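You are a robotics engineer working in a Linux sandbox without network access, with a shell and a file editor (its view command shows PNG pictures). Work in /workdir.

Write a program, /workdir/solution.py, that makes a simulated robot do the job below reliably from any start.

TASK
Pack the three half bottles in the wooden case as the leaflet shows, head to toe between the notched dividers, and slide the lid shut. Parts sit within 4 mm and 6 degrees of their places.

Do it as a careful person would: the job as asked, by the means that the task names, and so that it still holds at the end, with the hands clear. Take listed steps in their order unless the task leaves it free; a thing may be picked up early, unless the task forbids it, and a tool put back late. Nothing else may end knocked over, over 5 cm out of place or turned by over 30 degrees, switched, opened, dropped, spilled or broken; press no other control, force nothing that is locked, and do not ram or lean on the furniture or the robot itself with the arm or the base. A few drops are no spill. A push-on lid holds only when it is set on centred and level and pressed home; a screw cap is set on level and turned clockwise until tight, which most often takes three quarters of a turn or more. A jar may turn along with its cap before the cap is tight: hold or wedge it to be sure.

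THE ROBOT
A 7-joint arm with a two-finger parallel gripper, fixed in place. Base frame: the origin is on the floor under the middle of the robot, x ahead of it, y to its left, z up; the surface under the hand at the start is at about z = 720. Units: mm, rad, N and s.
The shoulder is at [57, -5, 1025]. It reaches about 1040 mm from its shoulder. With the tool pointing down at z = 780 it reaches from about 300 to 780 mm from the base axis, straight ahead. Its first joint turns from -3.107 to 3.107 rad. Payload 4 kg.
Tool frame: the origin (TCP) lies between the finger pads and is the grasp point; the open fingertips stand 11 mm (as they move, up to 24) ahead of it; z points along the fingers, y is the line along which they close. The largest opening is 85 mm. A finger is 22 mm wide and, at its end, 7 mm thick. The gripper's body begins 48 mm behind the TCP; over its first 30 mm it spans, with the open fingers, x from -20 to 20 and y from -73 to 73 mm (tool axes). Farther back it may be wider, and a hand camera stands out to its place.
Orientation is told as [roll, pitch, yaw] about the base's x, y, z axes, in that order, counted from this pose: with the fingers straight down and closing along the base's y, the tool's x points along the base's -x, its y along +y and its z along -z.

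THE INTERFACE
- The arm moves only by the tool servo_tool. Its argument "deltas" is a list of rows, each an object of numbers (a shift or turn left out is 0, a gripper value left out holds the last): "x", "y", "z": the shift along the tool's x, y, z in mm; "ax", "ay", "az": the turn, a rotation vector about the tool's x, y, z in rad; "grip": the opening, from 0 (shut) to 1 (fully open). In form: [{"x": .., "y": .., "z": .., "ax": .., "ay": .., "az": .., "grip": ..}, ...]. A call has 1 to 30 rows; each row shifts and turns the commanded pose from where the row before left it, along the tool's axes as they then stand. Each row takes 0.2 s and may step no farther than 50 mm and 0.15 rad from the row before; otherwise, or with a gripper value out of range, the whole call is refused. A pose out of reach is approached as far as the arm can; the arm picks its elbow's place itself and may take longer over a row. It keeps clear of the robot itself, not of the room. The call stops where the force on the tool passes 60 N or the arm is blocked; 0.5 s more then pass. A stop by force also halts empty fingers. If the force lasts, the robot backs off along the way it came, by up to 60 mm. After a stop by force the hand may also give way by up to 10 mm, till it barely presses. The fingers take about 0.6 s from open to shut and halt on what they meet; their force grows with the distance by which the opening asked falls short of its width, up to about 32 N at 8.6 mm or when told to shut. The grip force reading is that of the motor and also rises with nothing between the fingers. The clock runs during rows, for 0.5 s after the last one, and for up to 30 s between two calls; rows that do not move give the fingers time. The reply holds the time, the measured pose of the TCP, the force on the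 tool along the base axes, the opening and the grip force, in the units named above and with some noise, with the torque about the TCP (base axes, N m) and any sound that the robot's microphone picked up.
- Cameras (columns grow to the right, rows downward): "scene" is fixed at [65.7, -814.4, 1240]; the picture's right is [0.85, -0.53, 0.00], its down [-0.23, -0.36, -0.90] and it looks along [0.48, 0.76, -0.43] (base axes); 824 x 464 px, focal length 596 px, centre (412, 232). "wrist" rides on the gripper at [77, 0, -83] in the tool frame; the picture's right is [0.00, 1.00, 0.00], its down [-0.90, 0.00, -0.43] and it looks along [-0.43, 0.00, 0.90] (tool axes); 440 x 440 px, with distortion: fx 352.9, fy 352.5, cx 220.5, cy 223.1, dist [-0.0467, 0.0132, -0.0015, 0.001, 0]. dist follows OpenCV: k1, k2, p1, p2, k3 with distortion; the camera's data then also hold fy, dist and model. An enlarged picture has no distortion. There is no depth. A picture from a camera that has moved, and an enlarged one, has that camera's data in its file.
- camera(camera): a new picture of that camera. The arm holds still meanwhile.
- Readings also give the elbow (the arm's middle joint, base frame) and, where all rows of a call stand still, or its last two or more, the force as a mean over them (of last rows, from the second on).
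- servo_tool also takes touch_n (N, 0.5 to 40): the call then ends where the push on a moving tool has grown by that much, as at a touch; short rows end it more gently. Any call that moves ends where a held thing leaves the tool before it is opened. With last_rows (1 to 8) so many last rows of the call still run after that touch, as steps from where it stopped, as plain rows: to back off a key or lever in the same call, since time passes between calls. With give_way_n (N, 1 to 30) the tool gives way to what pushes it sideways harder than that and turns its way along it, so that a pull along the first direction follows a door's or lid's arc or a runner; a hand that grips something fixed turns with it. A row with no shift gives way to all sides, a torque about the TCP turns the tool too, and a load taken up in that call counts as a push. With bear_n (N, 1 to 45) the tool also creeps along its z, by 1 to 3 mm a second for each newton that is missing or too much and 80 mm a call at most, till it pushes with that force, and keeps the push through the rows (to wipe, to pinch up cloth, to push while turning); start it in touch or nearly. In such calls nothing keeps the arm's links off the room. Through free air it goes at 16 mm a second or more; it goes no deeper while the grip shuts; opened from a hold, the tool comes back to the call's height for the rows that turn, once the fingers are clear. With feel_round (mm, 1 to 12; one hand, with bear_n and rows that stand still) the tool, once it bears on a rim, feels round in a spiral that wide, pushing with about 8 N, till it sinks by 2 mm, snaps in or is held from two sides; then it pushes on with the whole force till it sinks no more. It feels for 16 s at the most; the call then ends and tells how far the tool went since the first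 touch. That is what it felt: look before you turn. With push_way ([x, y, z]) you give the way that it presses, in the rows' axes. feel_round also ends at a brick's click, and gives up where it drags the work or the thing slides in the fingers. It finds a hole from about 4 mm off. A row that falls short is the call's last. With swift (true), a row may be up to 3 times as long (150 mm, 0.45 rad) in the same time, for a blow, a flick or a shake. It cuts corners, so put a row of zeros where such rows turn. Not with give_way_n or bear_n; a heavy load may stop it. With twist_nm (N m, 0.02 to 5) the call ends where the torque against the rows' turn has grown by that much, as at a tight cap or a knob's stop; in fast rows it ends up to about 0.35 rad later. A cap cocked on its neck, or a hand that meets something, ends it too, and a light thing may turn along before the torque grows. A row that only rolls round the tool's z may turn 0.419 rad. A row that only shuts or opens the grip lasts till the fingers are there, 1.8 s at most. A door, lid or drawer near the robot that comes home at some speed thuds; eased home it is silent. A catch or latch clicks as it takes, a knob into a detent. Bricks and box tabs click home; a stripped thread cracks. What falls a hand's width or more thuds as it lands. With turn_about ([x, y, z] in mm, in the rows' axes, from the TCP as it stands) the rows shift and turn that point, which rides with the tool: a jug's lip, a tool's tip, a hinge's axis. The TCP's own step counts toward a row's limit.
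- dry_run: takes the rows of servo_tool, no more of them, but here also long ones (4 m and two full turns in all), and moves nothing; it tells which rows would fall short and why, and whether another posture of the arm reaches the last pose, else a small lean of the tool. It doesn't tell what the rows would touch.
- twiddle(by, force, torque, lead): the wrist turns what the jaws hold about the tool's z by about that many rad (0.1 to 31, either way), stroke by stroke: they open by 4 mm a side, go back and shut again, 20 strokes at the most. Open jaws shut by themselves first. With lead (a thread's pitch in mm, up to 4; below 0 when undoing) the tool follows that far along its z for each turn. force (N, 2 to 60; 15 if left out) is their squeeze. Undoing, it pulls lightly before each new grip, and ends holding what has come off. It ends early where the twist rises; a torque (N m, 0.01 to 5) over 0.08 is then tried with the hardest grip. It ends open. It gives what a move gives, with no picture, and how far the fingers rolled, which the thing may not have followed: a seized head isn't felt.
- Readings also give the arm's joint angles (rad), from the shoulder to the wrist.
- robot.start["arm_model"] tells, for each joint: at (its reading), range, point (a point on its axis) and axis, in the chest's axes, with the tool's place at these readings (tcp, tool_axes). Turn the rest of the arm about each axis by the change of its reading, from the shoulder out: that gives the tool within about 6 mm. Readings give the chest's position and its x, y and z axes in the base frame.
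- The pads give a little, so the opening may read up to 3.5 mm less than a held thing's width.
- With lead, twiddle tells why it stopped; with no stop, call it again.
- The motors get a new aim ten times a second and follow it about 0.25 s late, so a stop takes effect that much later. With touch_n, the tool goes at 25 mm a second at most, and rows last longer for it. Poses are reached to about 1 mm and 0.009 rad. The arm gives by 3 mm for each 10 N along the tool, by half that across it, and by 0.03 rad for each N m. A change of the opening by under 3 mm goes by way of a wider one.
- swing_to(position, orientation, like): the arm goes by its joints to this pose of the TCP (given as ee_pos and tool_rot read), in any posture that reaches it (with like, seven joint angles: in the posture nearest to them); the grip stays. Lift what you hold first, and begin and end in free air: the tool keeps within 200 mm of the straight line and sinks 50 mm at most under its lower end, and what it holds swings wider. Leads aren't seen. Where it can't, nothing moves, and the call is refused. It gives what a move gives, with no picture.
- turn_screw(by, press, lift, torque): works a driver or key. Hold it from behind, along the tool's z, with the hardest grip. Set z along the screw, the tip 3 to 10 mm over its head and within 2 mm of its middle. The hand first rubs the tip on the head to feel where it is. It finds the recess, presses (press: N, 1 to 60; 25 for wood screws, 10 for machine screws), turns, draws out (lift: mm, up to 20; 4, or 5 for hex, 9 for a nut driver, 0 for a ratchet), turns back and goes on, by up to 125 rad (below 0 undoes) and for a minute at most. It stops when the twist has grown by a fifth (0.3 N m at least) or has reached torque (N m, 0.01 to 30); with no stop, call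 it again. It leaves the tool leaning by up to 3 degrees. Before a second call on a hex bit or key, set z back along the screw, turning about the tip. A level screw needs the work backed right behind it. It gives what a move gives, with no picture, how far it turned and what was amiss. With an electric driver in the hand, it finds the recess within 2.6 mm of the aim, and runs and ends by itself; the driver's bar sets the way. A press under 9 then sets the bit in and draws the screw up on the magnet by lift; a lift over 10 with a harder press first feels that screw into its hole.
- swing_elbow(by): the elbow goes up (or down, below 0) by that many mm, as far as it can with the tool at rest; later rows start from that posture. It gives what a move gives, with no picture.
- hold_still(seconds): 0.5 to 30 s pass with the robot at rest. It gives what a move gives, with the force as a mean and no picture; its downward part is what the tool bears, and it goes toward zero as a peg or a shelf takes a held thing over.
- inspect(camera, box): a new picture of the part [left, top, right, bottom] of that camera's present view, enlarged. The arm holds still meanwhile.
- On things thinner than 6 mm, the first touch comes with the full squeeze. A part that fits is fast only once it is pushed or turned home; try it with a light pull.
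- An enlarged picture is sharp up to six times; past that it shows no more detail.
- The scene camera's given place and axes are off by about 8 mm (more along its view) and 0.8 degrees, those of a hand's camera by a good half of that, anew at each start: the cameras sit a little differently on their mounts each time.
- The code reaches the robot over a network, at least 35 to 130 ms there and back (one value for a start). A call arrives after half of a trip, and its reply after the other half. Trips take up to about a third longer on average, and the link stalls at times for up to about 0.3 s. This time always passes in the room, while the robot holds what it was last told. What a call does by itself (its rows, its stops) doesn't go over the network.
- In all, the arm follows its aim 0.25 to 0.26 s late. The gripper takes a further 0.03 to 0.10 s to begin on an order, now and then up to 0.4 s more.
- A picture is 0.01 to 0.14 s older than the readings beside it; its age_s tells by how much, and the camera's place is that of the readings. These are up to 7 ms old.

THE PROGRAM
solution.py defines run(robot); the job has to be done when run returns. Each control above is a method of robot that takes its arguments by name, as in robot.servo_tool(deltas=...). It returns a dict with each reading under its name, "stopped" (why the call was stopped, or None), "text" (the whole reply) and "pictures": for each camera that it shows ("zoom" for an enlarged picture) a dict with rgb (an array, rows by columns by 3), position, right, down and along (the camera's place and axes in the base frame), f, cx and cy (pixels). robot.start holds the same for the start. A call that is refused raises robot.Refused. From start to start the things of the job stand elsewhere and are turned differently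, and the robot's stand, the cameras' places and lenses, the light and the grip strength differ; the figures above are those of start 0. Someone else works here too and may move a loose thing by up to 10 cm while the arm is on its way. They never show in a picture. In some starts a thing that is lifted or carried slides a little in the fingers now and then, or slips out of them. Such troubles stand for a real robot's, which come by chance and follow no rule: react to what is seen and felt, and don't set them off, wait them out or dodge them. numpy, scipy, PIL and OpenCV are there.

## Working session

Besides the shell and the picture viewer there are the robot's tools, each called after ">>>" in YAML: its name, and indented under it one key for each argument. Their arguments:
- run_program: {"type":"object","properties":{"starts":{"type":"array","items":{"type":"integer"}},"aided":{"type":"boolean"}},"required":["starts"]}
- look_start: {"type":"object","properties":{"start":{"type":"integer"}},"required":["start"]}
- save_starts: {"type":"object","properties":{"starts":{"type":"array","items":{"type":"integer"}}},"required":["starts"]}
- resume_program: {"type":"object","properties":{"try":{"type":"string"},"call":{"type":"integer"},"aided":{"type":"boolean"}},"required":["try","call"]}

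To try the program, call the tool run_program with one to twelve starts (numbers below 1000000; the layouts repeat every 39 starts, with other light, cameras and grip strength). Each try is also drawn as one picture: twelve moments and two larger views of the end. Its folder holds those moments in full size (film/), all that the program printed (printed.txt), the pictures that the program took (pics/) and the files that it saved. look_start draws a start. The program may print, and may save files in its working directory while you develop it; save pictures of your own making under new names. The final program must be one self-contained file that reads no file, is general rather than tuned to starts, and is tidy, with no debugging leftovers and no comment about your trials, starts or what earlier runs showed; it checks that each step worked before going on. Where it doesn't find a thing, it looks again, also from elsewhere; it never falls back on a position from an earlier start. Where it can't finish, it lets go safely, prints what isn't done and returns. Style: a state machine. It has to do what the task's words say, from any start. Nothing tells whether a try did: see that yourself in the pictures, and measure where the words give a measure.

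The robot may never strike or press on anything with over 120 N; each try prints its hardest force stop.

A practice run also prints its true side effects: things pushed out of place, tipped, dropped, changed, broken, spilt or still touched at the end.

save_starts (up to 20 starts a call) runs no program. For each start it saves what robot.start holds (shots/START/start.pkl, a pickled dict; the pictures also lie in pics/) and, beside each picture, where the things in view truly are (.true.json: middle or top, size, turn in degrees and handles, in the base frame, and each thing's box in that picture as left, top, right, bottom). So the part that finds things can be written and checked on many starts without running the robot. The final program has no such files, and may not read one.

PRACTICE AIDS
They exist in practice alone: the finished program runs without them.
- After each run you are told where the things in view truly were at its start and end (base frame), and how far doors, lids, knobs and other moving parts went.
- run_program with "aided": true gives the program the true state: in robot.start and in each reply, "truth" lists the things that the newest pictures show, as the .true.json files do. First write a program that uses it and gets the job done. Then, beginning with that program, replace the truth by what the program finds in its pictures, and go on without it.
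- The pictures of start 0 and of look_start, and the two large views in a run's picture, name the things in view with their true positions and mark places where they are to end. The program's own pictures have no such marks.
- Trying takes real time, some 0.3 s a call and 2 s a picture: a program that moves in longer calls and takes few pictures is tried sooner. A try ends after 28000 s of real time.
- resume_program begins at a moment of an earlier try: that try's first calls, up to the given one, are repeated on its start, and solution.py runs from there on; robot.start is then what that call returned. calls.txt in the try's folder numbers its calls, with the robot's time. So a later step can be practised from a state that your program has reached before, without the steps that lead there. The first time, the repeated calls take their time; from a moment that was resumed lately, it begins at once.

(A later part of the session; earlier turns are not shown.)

```bash
cd /workdir; cat src/g_machine.py
```

```text
# ---------------------------------------------------------------- the job

class Packer:
    """The state machine: each state is a method that returns the next state."""

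    TRAVEL_Z = TABLE_Z + 200.0
    NEUTRAL = tool_pose((450, 0, TABLE_Z + 330), -math.pi)
    MOST_SETBACKS, MOST_MOVES, MOST_MOVES_FOR_LABEL = 10, 26, 12

    def __init__(self, robot):
        self.arm, self.scene = Arm(robot), Scene()
        self.part = None  # the part that is being dealt with
        self.hindered = None  # the bottle that it is moved out of the way of
        self.way = None
        self.hold = None  # its pose in the tool's frame while it is held
        self.origin = None  # its pose when it was gripped

    def run(self):
        state = State.SURVEY
        state = _resume(self) or state  #DBG
        while state is not State.DONE:
            _mark(self, state)  #DBG
            try:
                state = getattr(self, state.name.lower())()
            except Setback as setback:
                print(f"{state.name.lower()}, {self.part.name if self.part else 'case'}: {setback}")
                _p('!!', setback)  #DBG
                if self.part:
                    self.part.setbacks += 1
                hopeless = self.part is None or self.part.setbacks > self.MOST_SETBACKS + 3
                state = State.FINISH if hopeless else State.RECOVER

    # ------------------------------------------------------------ looking

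    def travel(self, goal, exact=True):
        """Take the empty hand to a pose, with the elbow up."""
        if self.arm.is_twisted():
            self.fly(self.NEUTRAL, exact=False)
            self.arm.untwist()
        self.fly(goal, exact)

    def fly(self, goal, exact):
        """Go to a pose, passing above everything on the table."""
        start = self.arm.pose
        over = [self.arm.kinematics.drawn_in(shifted(end, (self.TRAVEL_Z - end[2, 3]) * Z))
                for end in (start, goal) if end[2, 3] < self.TRAVEL_Z - 15]
        self.arm.move(*over if apart(start, goal)[0] > 60 else (), goal, exact=exact)

    def viewpoint(self, target, distance, tilt, heading=-math.pi):
        """The tool's pose to see a point from, or None; it tilts outward or inward as far as the reach asks."""
        outward = np.cross(target - self.arm.kinematics.shoulder, Z)
        for extra in sorted(np.arange(-8, 16) * 0.05, key=abs):
            tool = tool_pose((0, 0, 0), heading, extra * outward / norm(outward) - tilt * Y)
            tool = shifted(tool, target - carried(tool @ CAMERA_ON_TOOL, distance * np.array([0, -0.13, 1])))
            if self.arm.kinematics.margin(tool) > 0.1:
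                return tool
        return None

    def look(self, *views):
        """Pictures from those of the views that are within reach."""
        shots = []
        for tool in (self.viewpoint(*view) for view in views):
            if tool is not None:
                self.travel(tool, exact=False)
                shots.append(self.arm.shot())
        if not shots:
            raise Setback("no view of the place is within reach")
        return shots

    def look_round(self, target, distance):
        return self.look((target, distance, 0.15, -1.5 * math.pi), (target, distance, 0.7), (target, distance, 0.2),
                         (target, distance, 0.15, -0.5 * math.pi))

    def look_over_table(self, shift=0.0):
        return self.look(*((np.array([610 - shift, y + 2 * shift, TABLE_Z + 40]), 480, 0.35) for y in (-270, 50, 370)))

    def look_at_case(self):
        """Two pictures of the case, whose pose is measured anew; if it was moved, it is searched for."""
        scene = self.scene
        for _ in range(2):
            middle = carried(scene.case, (CASE_RIM - 20) * Z)
            shots = self.look((middle + 55 * Y, 335, 0.35), (middle - 55 * Y, 335, 0.35))
            if scene.track_case(shots):
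                return shots
            if not (scene.retrace_case(shots) or scene.retrace_case(self.look_over_table())):
                break
        raise Setback("the case is not to be seen")

    def sight_divider(self, freedom):
        """Measure in one picture how the held divider sits in the fingers and where the case is."""
        part, shot = self.part, self.arm.shot()
        fit = self.scene.fit([shot], part, shot.tool @ self.hold, freedom, (4, 2, 1, 0.7))
        if fit.share > 0.6 and fit.weakest > 0.5:
            self.hold = inverse(shot.tool) @ fit.pose
        part.pose = shot.tool @ self.hold
        if not self.scene.track_case([shot], (0, 1)):
            raise Setback("the case is not where it was")

    # ------------------------------------------------------------ handling

    def tool_for(self, place):
        """The tool's pose at which the held part has a pose."""
        return place @ inverse(self.hold)

    def shortfall(self, tool):
        """How far the tool has to rise from a pose for the hand and the held part to pass over the case."""
        hand = min(carried(tool, hand_points(self.way.grasp.width))[:, 2].min(),
                   carried(tool, WRIST_AXIS)[:, 2].min() - WRIST_RADIUS)
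        return TABLE_Z + CASE_RIM - min(self.part.lowest(tool @ self.hold) - self.part.droop, hand - 25)

    def raised(self, tool):
        return self.arm.kinematics.drawn_in(shifted(tool, max(30.0, self.shortfall(tool)) * Z))

    def lift(self):
        start = self.arm.pose
        self.arm.move(shifted(start, 25 * Z), step=6)
        self.arm.move(self.raised(start), step=25)

    def bring_over(self, goal):
        """Carry the held part to above a pose, higher up if it would dip as it turns."""
        arm, above = self.arm, self.raised(self.tool_for(goal))
        dip = max(map(self.shortfall, arm.path(arm.pose, above, 30, 0.12)))
        detour = [arm.kinematics.drawn_in(shifted(end, dip * Z)) for end in (arm.pose, above) if dip > 14]
        arm.move(*detour, above, step=30, turn=0.12)

    def set_down(self, goal):
        """Lower the held part to a pose until it is borne, and let go. An end that hangs low is levelled on the way."""
        arm, tool = self.arm, self.tool_for(goal)
        middle = self.hold[:3, 3]
        arm.settle(shifted(tool, (arm.pose - tool)[2, 3] * Z), middle, 0.9)
        free = arm.load()[0][2]
        if not arm.feel(shifted(tool, 14 * Z), 4, 4.0) and arm.reply["wrist_force"][2] < free + 2:
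            arm.settle(shifted(tool, 14 * Z), middle)
        for _ in range(6):
            if arm.load()[0][2] > free + 4.5:
                break
            if not arm.feel(shifted(tool, -22 * Z), 5, 1.0):
                raise Setback("nothing bears it")
        _p('    at', _d(goal, arm.pose @ self.hold))  #DBG
        if arm.pose[2, 3] > tool[2, 3] + 25:
            raise Setback("it met something on the way down")
        self.let_go()

    def forget_hold(self):
        """Take the part to be where the hand last had it."""
        part, place = self.part, self.arm.pose @ self.hold
        part.pose, self.hold = part.straightened(place), None
        if isinstance(part, Bottle):
            part.roll = wrapped(part.roll + turn_of(inverse(part.pose) @ place)[0])

    def let_go(self):
        arm = self.arm
        arm.grip(self.way.grasp.release)
        self.forget_hold()
        arm.feel(backed(arm.pose, 25), 15, 5.0)
        arm.move(backed(arm.pose, 70), exact=False)
        arm.grip(85)

    # ------------------------------------------------------------ states

    def survey(self):
        """Look over the table, find the case, learn the camera's mount from views all round it, and find the parts."""
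        scene = self.scene
        for shift in (0, 50, -50):
            overview = self.look_over_table(shift)
            found = scene.spot_case(overview)
            if found is not None:
                middle = carried(found.pose, CASE_RIM * Z)
                shots = self.look((middle, 330, 0.15, -1.5 * math.pi), (middle + 70 * Y, 380, 0.3), (middle, 310, 0.7),
                                  (middle - 70 * Y, 380, 0.3), (middle, 330, 0.15, -0.5 * math.pi))
                if scene.calibrate(overview + shots, found.pose) or scene.calibrate(shots, found.pose):
                    break
        else:
            raise Setback("it is not to be seen")
        for part in scene.parts:
            fit = scene.spot_level(overview, part)
            part.pose = part.home = fit and fit.pose
        # A closer look at the rack shows the labels, and whatever the overview has missed there.
        seen = [bottle.pose[:3, 3] for bottle in scene.bottles if bottle.pose is not None]
        shots = self.look((np.mean(seen, axis=0), 320, 0.35)) if seen else overview
        for bottle in scene.bottles:
            fit = bottle.pose is not None and scene.identify(shots, bottle, [bottle.pose]) or scene.spot_level(shots, bottle)
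            if fit:
                scene.set_part(shots, bottle, fit.pose)
                bottle.home = bottle.pose
        return State.CHOOSE

    def choose(self):
        """Go on with the next part; but first look for any that has not been seen yet."""
        waiting = [part for part in self.scene.parts if not part.packed]
        self.part = min(waiting, key=lambda part: part.pose is not None, default=None)
        self.hindered = None
        return State.FIND if self.part else State.FINISH

    def find(self):
        """Look for the part where it was, if that was on its stand."""
        scene, part = self.scene, self.part
        if part.pose is None or abs(part.pose[2, 3] - part.rest_height) > 6 or part.pose[2, 2] < 0.99:
            return State.SEARCH
        shots = self.look((part.pose[:3, 3], *part.view))
        level = pose((*part.pose[:2, 3], part.rest_height), yaw_of(part.pose) * Z)
        fit = scene.identify(shots, part, [level])
        if fit is None or fit.share < part.least_share + 0.05 or apart(fit.pose, level)[0] > 8:
            return State.SEARCH
        scene.set_part(shots, part, fit.pose)
        return State.PLAN

    def search(self):
        """Look for the part from several sides: around where it was, then all over the table."""
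        scene, part, last = self.scene, self.part, self.part.pose
        targets = [np.array([x, y, TABLE_Z + 60]) for y in (350, 50, -250, 600, -500) for x in (470, 690)]
        if last is not None:
            targets = sorted([np.r_[last[:2, 3], TABLE_Z + 60], *targets], key=lambda target: norm(target - last[:3, 3]))
        for target in targets:
            shots = self.look_round(target, 380)
            if last is not None and norm((target - last[:3, 3])[:2]) < 170:
                fit = scene.spot_near(shots, part, pose(target, yaw_of(last) * Z))
            else:
                fit = scene.spot_level(shots, part) or scene.spot_fallen(shots, part)
            if fit and norm((fit.pose[:3, 3] - target)[:2]) > 40:
                shots = self.look_round(fit.pose[:3, 3], 350)
                fit = scene.identify(shots, part, [fit.pose], FREE)
            if fit:
                break
        else:
            part.setbacks += self.MOST_SETBACKS // 2
            raise Setback("it is not to be seen")
        scene.set_part(shots, part, fit.pose)
        for other in scene.parts:
            if other is not part and not other.packed and other.pose is not None and apart(other.pose, part.pose)[0] < 200:
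                fit = scene.identify(shots, other, [other.pose], FREE)
                if fit and apart(fit.pose, other.pose)[0] > 3:
                    other.pose = fit.pose
        if last is None:
            part.home = part.pose
        return State.CHOOSE if last is None else State.PLAN

    def plan(self):
        """Choose a way to the part's seat, or to a place from which it can go on."""
        scene, part = self.scene, self.part
        seated = scene.is_seated(part) and self.hindered is None
        label_off = isinstance(part, Bottle) and abs(part.roll) > 0.09 and part.moves < self.MOST_MOVES_FOR_LABEL
        if part.moves < self.MOST_MOVES and (label_off or not seated):
            choose_way = {Divider: self.plan_divider, Bottle: self.plan_bottle, Lid: self.plan_lid}[type(part)]
            for tight in (False, True):
                state = choose_way(Planner(self.arm.kinematics, scene, part, tight))
                if state:
                    return state
        if seated:
            part.packed = True
            scene.set_case(scene.case)
            return State.PRESS_HOME if isinstance(part, Divider) and not part.lower else State.CHOOSE
        if part.moves >= self.MOST_MOVES:
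            return State.FINISH
        raise Setback("there is no room to grip it")

    def plan_divider(self, planner):
        """A fallen divider goes across a corner of the case, from there onto its end wall, and then into its slots."""
        part = self.part
        self.way = (planner.into_slots() or planner.onto_end_wall(part.pose, part.pinches(part.pose))
                    or planner.across_corner() or planner.onto_lid())
        return self.way and State.PICK

    def plan_lid(self, planner):
        self.way = planner.into_grooves()
        return self.way and State.PICK

    def plan_bottle(self, planner):
        """A bottle is rolled until its label will end on top; a neighbour that leaves no room for that is moved."""
        scene, part = self.scene, self.part
        if self.hindered:
            cradles = scene.free_cradles(part, self.hindered)
            if any(apart(part.pose, cradle)[0] < 10 for cradle in cradles):
                return State.CHOOSE
            self.way = planner.into_cradle(cradles)
        elif scene.is_seated(part):
            self.way = planner.in_place(-part.roll) or planner.label_up() or planner.into_cradle(scene.free_cradles(part, part))
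        else:
            anyhow = planner.label_anyhow(part.pose)
            self.way = planner.label_up() if part.moves < self.MOST_MOVES_FOR_LABEL else anyhow
            if anyhow and scene.is_cradled(part) and (self.way is None or self.way.cost > anyhow.cost + 0.8):
                self.way = planner.in_place(planner.label_error(anyhow)) or self.way
            if self.way and self.way.state is State.NUDGE_BOTTLE and self.way.cost > 5:
                self.way = planner.into_cradle(scene.spare_notches(part)) or self.way
            self.way = self.way or planner.into_cradle(scene.free_cradles(part, part))
            for other in scene.bottles if self.way is None else ():
                near = min(apart(other.pose, place)[0] for place in (part.pose, scene.seat(part))) < 100
                if other is not part and near and scene.free_cradles(other, part) and other.moves < self.MOST_MOVES_FOR_LABEL:
                    self.part, self.hindered, other.packed = other, part, False
                    return State.FIND
            self.way = self.way or anyhow or planner.dragged_clear()
        return self.way and State.PICK

    def pick(self):
        """Make sure that the part is still there, go round it gently and shut the fingers."""
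        arm, part, grasp = self.arm, self.part, self.way.grasp
        _p('    way', self.way.state.name, 'cost %.2f' % self.way.cost, grasp.tool[:3, 3].round(1), 'z', self.way.pick[:3, 2].round(2), self.way.put[:3, 2].round(2), 'to', _sh(self.way.goal))  #DBG
        part.misses.append(self.way.pick)
        self.travel(arm.kinematics.drawn_in(shifted(backed(self.way.pick, 45), 65 * Z)))
        arm.grip(grasp.opening)
        level = part.pose[2, 2] > 0.9999
        fit = self.scene.fit([arm.shot()], part, part.pose, LEVEL if level else FREE, (3, 1.5, 1))
        if fit.seen > 20 and fit.share < 0.4:
            raise Setback("it has moved")
        if level and fit.share > 0.6 and apart(fit.pose, part.pose)[0] < 3:
            part.pose = between(part.pose, fit.pose, 0.6)
        tool = part.pose @ grasp.approach
        arm.move(backed(tool, 45), backed(tool, 22), step=10, touch_n=8)
        arm.settle(backed(tool, 22), slack=0.9)
        if not arm.feel(tool, 4):
            arm.settle(tool, slack=1.2)
        elif apart(arm.pose, tool)[0] > 4:
            raise Setback("the fingers met something")
        else:
            arm.feel(backed(arm.pose, 2), 15)
        part.moves += 1 / 3 if self.way.state is State.NUDGE_BOTTLE else 1
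        self.origin = part.pose
        miss = inverse(arm.pose) @ tool
        arm.clasp(grasp.width)
        part.misses.pop()
        # The pads centre the part and square it; what else the hand is off by stays.
        self.hold = pose(miss[:3, 3] * (1, 0, 1), turn_of(miss) * Y) @ inverse(grasp.tool)
        arm.shot()  #DBG
        return State.CARRY

    def carry(self):
        arm, part, goal = self.arm, self.part, self.way.goal
        if self.way.state is State.NUDGE_BOTTLE or isinstance(part, Lid) and self.scene.lid_depth(self.origin):
            return self.way.state
        self.lift()
        if isinstance(part, Bottle) and arm.opening < arm.held_width - 1.0:
            raise Setback("it has slid toward the fingertips")
        if not isinstance(part, Lid):
            self.bring_over(goal)
        return self.way.state

    def slot_divider(self):
        """Level the divider on the case's sides, line it up over its slots and lower it, giving way to the sides."""
        arm, scene, part = self.arm, self.scene, self.part
        rest = inverse(scene.case) @ self.way.goal
        drop = CASE_RIM + DIVIDER_HALF_HEIGHT - rest[2, 3]
        self.sight_divider((1,))
        # Pressed on both walls, it turns back from any slide in the fingers, and its height there is known.
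        on_rim = scene.case @ shifted(rest, drop * Z - math.copysign(14, rest[0, 3]) * X)
        arm.settle(shifted(self.tool_for(on_rim), (arm.pose - self.tool_for(on_rim))[2, 3] * Z), slack=0.9)
        if not arm.feel(shifted(self.tool_for(on_rim), -12 * Z), 7, 1.5):
            raise Setback("the case's sides do not bear it")
        _p('    levelled', _d(on_rim, arm.pose @ self.hold))  #DBG
        sunk = (arm.pose - self.tool_for(on_rim))[2, 3]
        if sunk > 11:
            raise Setback("it hangs askew")
        self.hold = inverse(arm.pose) @ shifted(arm.pose @ self.hold, -sunk * Z)
        arm.move(shifted(self.tool_for(scene.case @ rest), (drop + 6) * Z), step=8)
        self.sight_divider((0, 1))
        tool = self.tool_for(scene.case @ rest)
        # A rub at the end far from the fingers would pivot the divider and jam it, so it keeps to the near end.
        near = (tool @ self.hold)[:3, 0] * np.sign(self.hold[0, 0])
        entry = shifted(tool, (drop + 3) * Z + 0.3 * near + part.nudge)
        arm.settle(entry, carried(self.hold, -DIVIDER_HALF_HEIGHT * Z))
        start = arm.pose
        touched = arm.feel(shifted(start, -11 * Z), 4, 1.0, 1.5)
        stuck = abs(arm.load()[1] @ arm.pose[:3, 1]) > 0.14 or touched and arm.pose[2, 3] > entry[2, 3] - 6
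        pushed, rubs = (arm.pose - start)[:3, 3] @ near, 0
        for depth in (16, 34, drop + 3):
            aim = shifted(entry, max(0.4, pushed) * near - depth * Z)
            while not stuck and arm.feel(aim, 4, 2.0, 1.5) and apart(arm.pose, tool)[0] > 12:
                rubs += 1
                stuck = rubs > 2
        _p('    entry off %.1f pushed %.1f rubs %d' % ((start - entry)[:3, 3] @ near, pushed, rubs))  #DBG
        if stuck:
            part.nudge = 0.5 * part.nudge + np.clip(pushed, -0.6, 0.6) * near
            raise Setback("it does not go down the slots")
        arm.shot()  #DBG
        self.let_go()
        part.pose = scene.seat(part)
        return State.CHECK

    def nudge_bottle(self):
        """Roll or drag the bottle where it lies, with its weight just taken off."""
        start = self.arm.pose @ self.hold
        goal = start @ inverse(self.origin) @ self.way.goal
        shares = np.linspace(0, 1, 1 + math.ceil(max(np.divide(apart(start, goal), (5, 0.05)))))
        self.arm.move(*(shifted(self.tool_for(between(start, goal, share)), 3 * Z) for share in shares), step=5)
        self.arm.move(self.tool_for(goal), step=5)
        self.let_go()
        return State.CHECK if self.scene.is_seated(self.part) else State.FIND

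    def seat_bottle(self):
        """Make sure that the case is still there, and lay the bottle in its notches."""
        shot = self.arm.shot()
        self.part.pose = shot.tool @ self.hold
        fit = self.scene.fit([shot], None, self.scene.case, (0, 1), (2, 1))
        if fit.seen > 30 and fit.share < 0.3:
            raise Setback("the case is not where it was")
        self.set_down(self.way.goal)
        return State.CHECK

    def slide_lid(self):
        """Feel for the grooves from above, as the lid's nose hangs low by an unknown amount, then push it home."""
        arm, lid = self.arm, self.part

        def at(depth, height=0.7):
            return self.tool_for(self.scene.case @ lid.in_grooves(depth, height))

        entered = self.scene.lid_depth(self.origin)
        if entered is None:
            arm.move(at(-12, CASE_RIM - GROOVE_LOW + lid.droop), step=25, turn=0.1)
            if arm.is_pried:
                raise Setback("it hangs askew")
            arm.move(at(-12, 50), step=15)
            if arm.feel(at(-12, 12.5), 3, 4.0):
                raise Setback("it met something in front of the case")
            heights = np.r_[12.5, np.arange(9.5, -3, -1.5)]
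            for height in heights:
                arm.settle(at(-4, height), carried(self.hold, -LID_HALF_X * X))
                if not arm.feel(at(14, height), 2.5, 1.0):
                    break
                arm.feel(at(-4, height), 20)
            else:
                raise Setback("it does not enter the grooves")
            if height == heights[0]:
                arm.feel(at(-12, height), 20)
                raise Setback("the case's sides are not to be felt")
            _p('    entered at', height)  #DBG
            arm.feel(at(30), 4, 1.0, 2.0)
            entered = 30
        force = 5
        for depth in (depth for depth in (80, 160, lid.HOME_DEPTH - 10) if depth > entered):
            while arm.feel(at(depth), force, 4.0, 1.5) and force < 11:
                force += 2
        arm.feel(at(lid.HOME_DEPTH + 5), force, 1.0, 1.5)
        _p('    at', _d(self.scene.seat(lid), arm.pose @ self.hold))  #DBG
        self.let_go()
        return State.CHECK

    def set_aside(self):
        self.set_down(self.way.goal)
        return State.CHOOSE if self.hindered else State.FIND

    def check(self):
        """Look whether the part is in its seat, and whether the bottles that were packed still are."""
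        scene, part = self.scene, self.part
        shots = self.look_at_case()
        for other in scene.bottles if isinstance(part, Bottle) else ():
            if other.packed:
                fit = scene.identify(shots, other, [other.pose])
                other.pose = fit.pose if fit else other.pose
                other.packed = fit is not None and scene.is_seated(other)
        if isinstance(part, Lid):
            fit = scene.fit(shots, part, scene.seat(part), (0,), (6, 3, 2, 1))
            fit = fit if fit.weakest > 0.5 else None
        else:
            fit = scene.identify(shots, part, [scene.seat(part)], (0, 1, 2, 4, 5))
        if fit is None:
            return State.FIND
        scene.set_part(shots, part, fit.pose)
        return State.PLAN

    def press_home(self):
        """Press an upper divider down near each end with the shut fingers, since the lid has to pass over it."""
        arm, part, seat = self.arm, self.part, self.scene.seat(self.part)
        part.packed = False
        arm.grip(0)
        heading = yaw_of(seat) + math.pi * round((heading_of(arm.pose) - yaw_of(seat)) / math.pi)
        heights = []
        for along in (-75, 75, -75, 75):
            top = carried(seat, (along, 0, DIVIDER_HALF_HEIGHT))
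            tools = [backed(tool_pose(top + 11 * abs(math.sin(pitch)) * Z, heading, pitch * seat[:3, 1]), tip_reach(0))
                     for pitch in (0, -0.2, 0.2)]
            tool = max(tools, key=lambda tool: min(arm.kinematics.margin(tool), 0.2))
            arm.move(shifted(tool, 40 * Z), shifted(tool, 14 * Z), step=30)
            arm.feel(shifted(tool, -5 * Z), 8 + 3 * len(heights), 1.0)
            heights.append(arm.pose[2, 3] - tool[2, 3])
            _p('    pressed', round(heights[-1], 1))  #DBG
            arm.move(shifted(tool, 40 * Z), step=20)
            if len(heights) > 1 and max(heights[-2:]) < 1.2:
                part.packed = True
                break
        arm.grip(85)
        if part.packed:
            return State.CHOOSE
        part.pose = shifted(seat, max(5.0, np.mean(heights[-2:])) * Z)
        return State.PLAN

    def recover(self):
        """Free the hand and draw it back, then look at the case and for the part."""
        arm, part = self.arm, self.part
        arm.shot()  #DBG
        if arm.held_width:
            return State.PUT_BACK
        if self.hold is not None:
            self.forget_hold()
        elif self.way and arm.opening < self.way.grasp.opening - 2:
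            arm.grip(self.way.grasp.opening)
        if arm.pose[2, 3] < self.TRAVEL_Z:
            arm.feel(backed(arm.pose, 70), 15, 5.0)
        arm.grip(85)
        return State.CHECK if part.setbacks <= self.MOST_SETBACKS else State.FINISH

    def put_back(self):
        """Set the held part down to grip it anew: a tipped lid or an upright divider on the case, else where it was."""
        arm, scene, part, grasp = self.arm, self.scene, self.part, self.way.grasp
        if isinstance(part, Lid) and scene.lid_depth(arm.pose @ self.hold):
            self.let_go()
            return State.CHECK
        part.misses.append(self.way.pick)
        arm.feel(shifted(arm.pose, max(30.0, self.shortfall(arm.pose)) * Z), 25, 4.0, 8.0)
        goal = self.origin
        if isinstance(part, Lid) and arm.is_pried:
            goal = scene.case @ pose((30, 0, CASE_RIM))
        elif isinstance(part, Divider) and grasp.width == part.THICK:
            self.look_at_case()
            way = Planner(arm.kinematics, scene, part).onto_end_wall(self.origin, [grasp])
            goal = way.goal if way else goal
        self.bring_over(goal)
        try:
            self.set_down(goal)
        except Setback:
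            if not arm.held_width:
                raise
            arm.feel(shifted(arm.pose, -100 * Z), 5, 4.0)
            self.let_go()
        return State.CHECK if part.setbacks <= self.MOST_SETBACKS else State.FINISH

    def finish(self):
        """Leave the hand open and clear, and tell what is left undone."""
        arm = self.arm
        with contextlib.suppress(Setback):
            if arm.held_width:
                arm.feel(shifted(arm.pose, -150 * Z), 5, 4.0)
                self.let_go()
            arm.feel(shifted(arm.pose, max(0.0, self.TRAVEL_Z + 40 - arm.pose[2, 3]) * Z), 20, 5.0)
        undone = [part.name for part in self.scene.parts if not part.packed]
        print(f"Not packed: {', '.join(undone)}." if undone else "The case is packed and shut.")
        return State.DONE


def run(robot):
    robot = _Log(robot)  #DBG
    Packer(robot).run()
```

```bash
cd /workdir; ls runs/027_start224; ls runs/027_start224/pics | tail -20; tail -130 runs/027_start224/calls.txt | cut -c1-200 | head -60
```

```text
calls.txt
film
film.png
pics
printed.txt
solution.py
389_wrist.json
389_wrist.png
391_wrist.json
391_wrist.png
402_wrist.json
402_wrist.png
406_wrist.json
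406_wrist.png
485_wrist.json
485_wrist.png
488_wrist.json
488_wrist.png
490_wrist.json
490_wrist.png
494_wrist.json
494_wrist.png
566_wrist.json
566_wrist.png
568_wrist.json
568_wrist.png
388 841.2 s servo_tool
389 842.0 s servo_tool
390 844.9 s servo_tool
391 846.4 s servo_tool
392 847.2 s servo_tool
393 848.0 s servo_tool
394 849.9 s servo_tool
395 851.0 s servo_tool
396 851.8 s servo_tool
397 852.5 s servo_tool
398 853.3 s servo_tool
399 854.1 s servo_tool
400 854.9 s servo_tool
401 856.8 s servo_tool
402 857.9 s servo_tool
403 858.7 s servo_tool
404 859.5 s servo_tool
405 861.5 s servo_tool
406 862.7 s servo_tool
407 863.5 s servo_tool
408 865.4 s servo_tool
409 866.6 s servo_tool
410 871.8 s servo_tool
411 878.6 s servo_tool
412 882.2 s servo_tool
413 883.5 s servo_tool
414 890.1 s servo_tool
415 891.5 s servo_tool
416 892.3 s servo_tool
417 893.0 s servo_tool
418 894.4 s servo_tool
419 898.4 s servo_tool
420 899.8 s servo_tool
421 901.5 s servo_tool
422 902.8 s servo_tool
423 904.3 s servo_tool
424 905.6 s servo_tool
425 907.2 s servo_tool
426 908.6 s servo_tool
427 910.1 s servo_tool
428 911.4 s servo_tool
429 912.9 s servo_tool
430 914.1 s servo_tool
431 915.9 s servo_tool
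432 917.8 s servo_tool
433 919.2 s servo_tool
434 925.8 s servo_tool
435 928.6 s servo_tool
436 928.6 s camera
437 930.8 s servo_tool
438 930.9 s camera
439 934.0 s servo_tool
440 934.0 s camera
441 941.5 s servo_tool
442 944.2 s servo_tool
443 945.6 s servo_tool
444 945.6 s camera
445 950.1 s servo_tool
446 950.9 s servo_tool
447 953.7 s servo_tool
```

View /workdir/runs/027_start224/film.png

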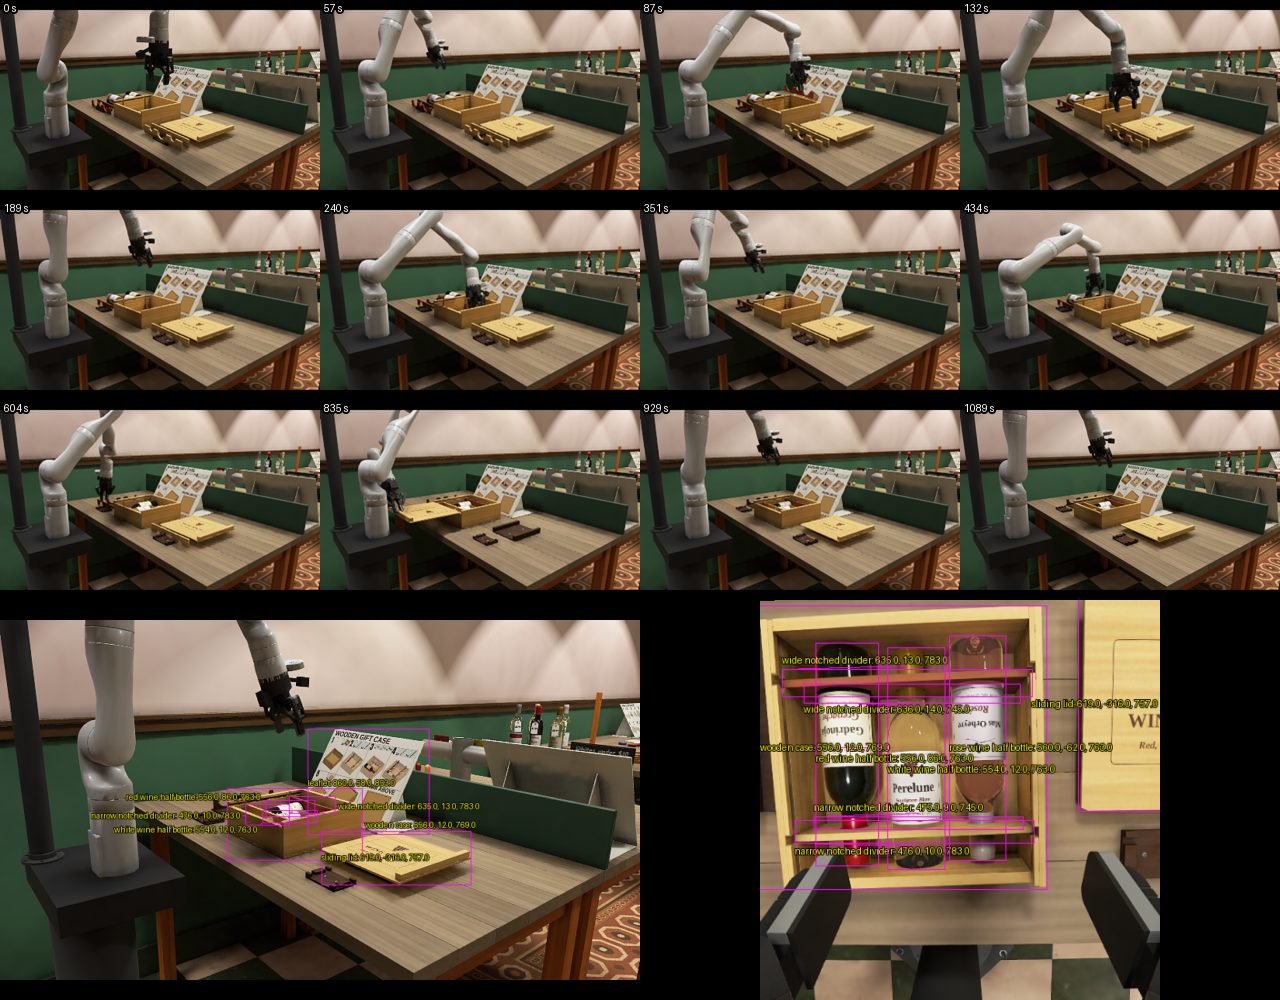

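```bash
cd /workdir; cat src/a_head.py src/b_arm.py
```

```text
"""Pack three half bottles between notched dividers in a wooden case and slide its lid shut.

Units are mm, rad, N and s. A pose is a 4 x 4 matrix in the robot's base frame.
"""
import contextlib
import enum
import functools
import itertools
import math

import cv2
import numpy as np
from scipy import fft, ndimage
from scipy.spatial.transform import Rotation

TABLE_Z = 720.0

# The case: origin on the table under its middle, +x toward the mouth where the lid goes in.
CASE_HALF_X, CASE_HALF_Y, WALL = 137.0, 135.0, 12.0
CASE_FLOOR, CASE_RIM = 6.0, 97.4
GROOVE_LOW, GROOVE_HIGH = 83.4, 90.6
SLOT_X, SLOT_BACK = 80.0, 128.0

# A divider: origin in its middle, x along it, z up.
DIVIDER_HALF_LENGTH, DIVIDER_HALF_THICK, DIVIDER_HALF_HEIGHT = 127.0, 4.0, 19.0
NOTCH_PITCH, BODY_NOTCH, NECK_NOTCH = 74.0, 30.5, 15.5

# A bottle: origin on its axis at half its length, +x toward the neck.
BOTTLE_HALF_LENGTH, BOTTLE_RADIUS, NECK_RADIUS = 120.0, 30.0, 15.0

# The lid: origin in the middle of its underside, +x toward the batten.
LID_HALF_X, LID_HALF_Y, LID_THICK = 130.5, 127.0, 6.0
BATTEN_WIDTH, BATTEN_HALF_LENGTH, BATTEN_TOP = 16.0, 122.0, 22.0

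X, Y, Z = np.eye(3)


# ---------------------------------------------------------------- poses

def pose(position=(0.0, 0.0, 0.0), turn=(0.0, 0.0, 0.0)):
    """The pose at a position, turned by a rotation vector."""
    matrix = np.eye(4)
    matrix[:3, :3] = cv2.Rodrigues(np.array(turn, float))[0]
    matrix[:3, 3] = position
    return matrix


def turned(axis, angle):
    return pose(turn=axis * angle)


def inverse(matrix):
    result = np.eye(4)
    result[:3, :3] = matrix[:3, :3].T
    result[:3, 3] = -matrix[:3, :3].T @ matrix[:3, 3]
    return result


def carried(matrix, points):
    """Points given in a pose's own frame, in the frame that the pose is given in."""
    return np.asarray(points, float) @ matrix[:3, :3].T + matrix[:3, 3]


def shifted(matrix, offset):
    """The pose moved along the base's axes."""
    return pose(offset) @ matrix


def turn_of(matrix):
    return Rotation.from_matrix(matrix[:3, :3]).as_rotvec()


def yaw_of(matrix):
    return math.atan2(matrix[1, 0], matrix[0, 0])


def wrapped(angle):
    return (angle + math.pi) % (2 * math.pi) - math.pi


def norm(vector):
    return float(np.linalg.norm(vector))


def apart(first, second):
    """The distance and the angle between two poses."""
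    step = inverse(first) @ second
    return norm(step[:3, 3]), norm(turn_of(step))


def between(first, second, share):
    result = first @ pose(turn=share * turn_of(inverse(first) @ second))
    result[:3, 3] = first[:3, 3] + share * (second[:3, 3] - first[:3, 3])
    return result


TOOL_DOWN = turned(Y, math.pi)
CAMERA_ON_TOOL = pose((77.0, 0.0, -83.3), -0.4448 * Y) @ turned(Z, math.pi / 2)


# ---------------------------------------------------------------- the arm

class Setback(Exception):
    """A step did not work out."""


def tool_pose(position, heading, lean=(0.0, 0.0, 0.0)):
    """The tool pointing down, turned by a heading, then leaned by a rotation vector in the base's axes."""
    return pose(position, lean) @ turned(Z, heading) @ TOOL_DOWN


def heading_of(tool):
    _, _, z, w = Rotation.from_matrix((tool @ inverse(TOOL_DOWN))[:3, :3]).as_quat()
    return wrapped(2 * math.atan2(z, w))


def backed(tool, distance):
    """The tool drawn back along its own axis."""
    return tool @ pose((0, 0, -distance))


def tip_reach(opening):
    """How far the fingertips stand ahead of the TCP."""
    return math.sqrt(57.15 ** 2 - (opening / 2 - 5.0) ** 2) - 32.9


@functools.lru_cache
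def hand_points(opening):
    """Points on the outside of the hand, in the tool's frame."""
    half, tip = opening / 2, tip_reach(opening)
    outline = [(0, 0), (7, 0), (14, 6.5), (14, 14), (14, 22), (14, 30), (14, 38), (20, 41), (26, 43.5), (30, 46.5),
               (33, 50)]
    outline = [(half + out, tip - back) for out, back in outline]
    outline += list(np.linspace(outline[-1], (72 - (85 - opening) / 10, -68), 9))
    points = [(x, s * y, z) for y, z in outline for s in (-1, 1) for x in (-11, 0, 11)]
    points += [(x, y, -50) for x in (-20, 20) for y in np.linspace(-30, 30, 7)]
    camera = [(45, -100), (55, -94), (65, -87), (73, -83), (81, -79), (90, -75), (94, -84), (98, -92), (102, -101)]
    points += [(x, y, z) for x, z in [*camera, (-45, -83), (-56, -83), (-56, -94), (-56, -105)] for y in (-16, -5, 5, 16)]
    points += [(x, y, z) for x in (56, 66, 76) for y in np.linspace(-46, 46, 9) for z in (-138, -160)]
    return np.array(points)


WRIST_RADIUS, WRIST_AXIS = 49.0, np.outer(np.linspace(-115, -335, 12), Z)


def whole_steps(values, least):
    """Values rounded to whole numbers; those under the least count as none."""
    return np.where(np.abs(values) < least, 0.0, np.round(values))


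class Kinematics:
    """What the arm can reach with its elbow up, from the model that the robot gives at the start."""

    MOST_TORQUE = 36.5

    def __init__(self, start):
        model = start["arm_model"]
        points = np.array(model["point"])
        self.shoulder = np.array(start["chest position"]) + points[1] @ np.array(start["chest axes"])
        self.upper_arm, self.forearm = norm(points[3] - points[1]), norm(points[5] - points[3])
        self.hand = norm(points[5] - model["tcp"])
        self.limits = np.array(model["range"])[:, 1]

    def reach(self, tool):
        """From the shoulder to the wrist."""
        return tool[:3, 3] - self.hand * tool[:3, 2] - self.shoulder

    def azimuth(self, tool):
        x, y, _ = self.reach(tool)
        return math.atan2(y, x)

    def angles(self, tool):
        """The bend of the elbow, the bend of the wrist and the roll of the last joint."""
        reach, upper, fore = self.reach(tool), self.upper_arm, self.forearm
        span = norm(reach)
        ahead = reach / span
        up = (Z - ahead[2] * ahead) / math.hypot(ahead[0], ahead[1])
        elbow = math.acos(min(1, max(-1, (span ** 2 - upper ** 2 - fore ** 2) / (2 * upper * fore))))
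        droop = math.atan2(upper * math.sin(elbow), fore + upper * math.cos(elbow))
        x, y, z = (ahead * math.cos(droop) - up * math.sin(droop)) @ tool[:3, :3]
        return elbow, math.atan2(math.hypot(x, y), z), math.atan2(y, x)

    def drawn_in(self, tool, caution=0.0):
        """The pose, moved toward the robot until the arm is not stretched and its wrist is not overbent."""
        outward = self.reach(tool) * (1, 1, 0)
        for distance in range(0, 200, 2):
            nearer = shifted(tool, -distance * outward / norm(outward))
            elbow, wrist, _ = self.angles(nearer)
            if elbow > 0.22 + 0.18 * caution and wrist < self.limits[5] - 0.09 - 0.06 * caution:
                break
        return nearer

    def shoulder_torque(self, tool, elbow, load):
        """In N m, from the weights (N) that act at the elbow, at the wrist and at the TCP."""
        reach = self.reach(tool)
        outward = norm(reach[:2])
        rise = math.atan2(reach[2], outward) + math.atan2(self.forearm * math.sin(elbow),
                                                          self.upper_arm + self.forearm * math.cos(elbow))
        levers = (self.upper_arm * math.cos(rise), outward, outward + self.hand * (tool[:2, 2] @ reach[:2]) / outward)
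        return np.dot((19.4, 22.2, 11.5 + load), levers) / 1000

    def margin(self, tool, load=0.0):
        """How far, in rad, the arm keeps from its limits, from its stretched postures and from overload."""
        elbow, wrist, roll = self.angles(tool)
        return min(elbow - 0.25, self.limits[3] - 0.05 - elbow, wrist - 0.2, self.limits[5] - 0.1 - wrist,
                   self.limits[6] - 0.4 - abs(roll), (self.MOST_TORQUE - self.shoulder_torque(tool, elbow, load)) / 6,
                   (norm(self.reach(tool)[:2]) - 170) / 300)


class Arm:
    """Moves the tool by poses in the base frame and keeps the latest readings."""

    TURN_STEP = math.radians(0.5)

    def __init__(self, robot):
        self.robot = robot
        self.reply = robot.start
        self.kinematics = Kinematics(robot.start)
        self.held_width = 0.0
        self.bias = Shot(robot.start["pictures"]["wrist"]).tool[:3, 3] - robot.start["ee_pos"]

    @property
    def pose(self):
        result = pose(self.reply["ee_pos"] + self.bias)
        result[:3, :3] = Rotation.from_euler("xyz", self.reply["tool_rot"]).as_matrix()
        return result @ TOOL_DOWN

    @property
    def opening(self):
        return self.reply["width"]

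    @property
    def is_pried(self):
        """Whether what is held has tipped and pried the fingers apart."""
        return self.opening > self.held_width + 0.3

    def path(self, start, goal, step, turn):
        """Poses from start to goal, spinning the way round that the last joint allows, and nearer to the robot meanwhile."""
        arm = self.kinematics
        spin = wrapped(heading_of(goal) - heading_of(start))
        if apart(start, goal)[0] > 150 or abs(spin) > 0.3:
            wanted = arm.angles(goal)[2] - self.reply["joint angles"][6] + arm.azimuth(goal) - arm.azimuth(start)
            spin += 2 * math.pi * round((wanted - spin) / (2 * math.pi))
        unspun = goal.copy()
        unspun[:3, :3] = (turned(Z, -spin) @ goal)[:3, :3]
        distance, tilt = apart(start, unspun)
        count = max(1, math.ceil(max(distance / step, (abs(spin) + tilt) / turn)))
        speeds = np.r_[0.4, np.ones(count), 0.6, 0.25] if count > 1 and step > 10 else np.ones(count)
        poses = []
        for share in (np.cumsum(speeds) / speeds.sum())[:-1]:
            place = between(start, unspun, share)
            place[:3, :3] = (turned(Z, share * spin) @ place)[:3, :3]
            poses.append(arm.drawn_in(place, min(1, 2 * abs(spin) * min(share, 1 - share))))
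        return [*poses, goal]

    @staticmethod
    def rows(start, poses):
        """The rows that lead through the poses; a step that is too long for one row is split."""
        stops = [start]
        for goal in poses:
            distance, angle = apart(stops[-1], goal)
            count = max(1, math.ceil(max(distance / 49, angle / 0.147)))
            stops += [between(stops[-1], goal, (k + 1) / count) for k in range(count)]
        steps = [inverse(before) @ after for before, after in zip(stops, stops[1:])]
        return [dict(zip(("x", "y", "z", "ax", "ay", "az"), map(float, (*step[:3, 3], *turn_of(step))))) for step in steps]

    def send(self, rows, **options):
        """Run rows; tells why they were stopped, or None."""
        for first in range(0, len(rows), 30):
            try:
                self.reply = self.robot.servo_tool(deltas=rows[first:first + 30], **options)
            except self.robot.Refused as refusal:
                raise Setback(f"the move was refused: {refusal}") from refusal
            _st(self, '      send')  #DBG
            if self.opening < self.held_width - 5:
                self.held_width = 0.0
                raise Setback("it left the fingers")
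            if self.reply["stopped"]:
                return self.reply["stopped"]
        return None

    def move(self, *goals, step=45.0, turn=0.14, exact=True, **options):
        """Go through free air by way of the goals, and come to rest."""
        start = self.pose
        poses = [start]
        for goal in goals:
            poses += self.path(poses[-1], goal, step, turn)
        stopped = self.send(self.rows(start, poses[1:]) + [{}, {}], **options)
        distance, angle = apart(self.pose, goals[-1])
        if stopped or exact and (distance > 8 or angle > 0.06):
            raise Setback(f"the arm fell short: {stopped or 'out of reach'}")

    def is_twisted(self):
        """Whether the elbow has wandered far to the side, where the first joint soon meets its limit."""
        return abs(self.reply["joint angles"][0] - self.kinematics.azimuth(self.pose)) > 0.9

    def untwist(self):
        """Bring the elbow back up, in free air."""
        elbow, wrist, roll = self.kinematics.angles(self.pose)
        with contextlib.suppress(self.robot.Refused):
            self.reply = self.robot.swing_to(position=self.reply["ee_pos"], orientation=self.reply["tool_rot"],
                                             like=[self.kinematics.azimuth(self.pose), 0.4, 0.0, elbow, 0.0, wrist, roll])
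        _st(self, '      untwist')  #DBG

    def feel(self, goal, force, step=2.0, give_way=25.0):
        """Go slowly and straight toward the goal's place; tells whether something was touched on the way."""
        start = self.pose
        way = shifted(start, goal[:3, 3] - start[:3, 3])
        rows = self.rows(start, self.path(start, way, step, 1.0))
        return bool(self.send(rows, touch_n=force, give_way_n=give_way))

    def settle(self, goal, point=(0.0, 0.0, 0.0), slack=0.6):
        """Bring a point that rides with the tool to where the goal has it, as near as the arm's steps allow."""
        for attempt in range(6):
            start = self.pose
            turn = whole_steps(turn_of(goal @ inverse(start)) / self.TURN_STEP, slack + 0.15 * attempt)
            aim = pose(turn=self.TURN_STEP * turn) @ start
            aim[:3, 3] = start[:3, 3]
            shift = whole_steps(carried(goal, point) - carried(aim, point), slack + 0.12 * attempt)
            _p('      settle', attempt, (carried(goal, point) - carried(start, point)).round(1), (1000 * turn_of(goal @ inverse(start))).round(0))  #DBG
            if not (turn.any() or shift.any()):
                return
            if self.send(self.rows(start, self.path(start, shifted(aim, shift), 10, 0.05)), touch_n=10, give_way_n=25):
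                raise Setback("the hand met something")

    def load(self):
        """The mean force and torque on the tool at rest."""
        self.send([{}] * 4)
        return np.array(self.reply["wrist_force"]), np.array(self.reply["torque"])

    def grip(self, opening):
        self.held_width = 0.0
        self.send([{"grip": float(np.clip(opening / 85.0, 0, 1))}, {}])

    def clasp(self, width):
        """Shut the fingers on something of a width."""
        self.grip(0)
        if abs(self.opening + 1.5 - width) > 3.5:
            raise Setback("the fingers missed it")
        self.held_width = self.opening

    def shot(self):
        """A picture of the wrist camera."""
        shot = Shot(self.robot.camera(camera="wrist")["pictures"]["wrist"])
        shot.opening = self.opening
        return shot
```

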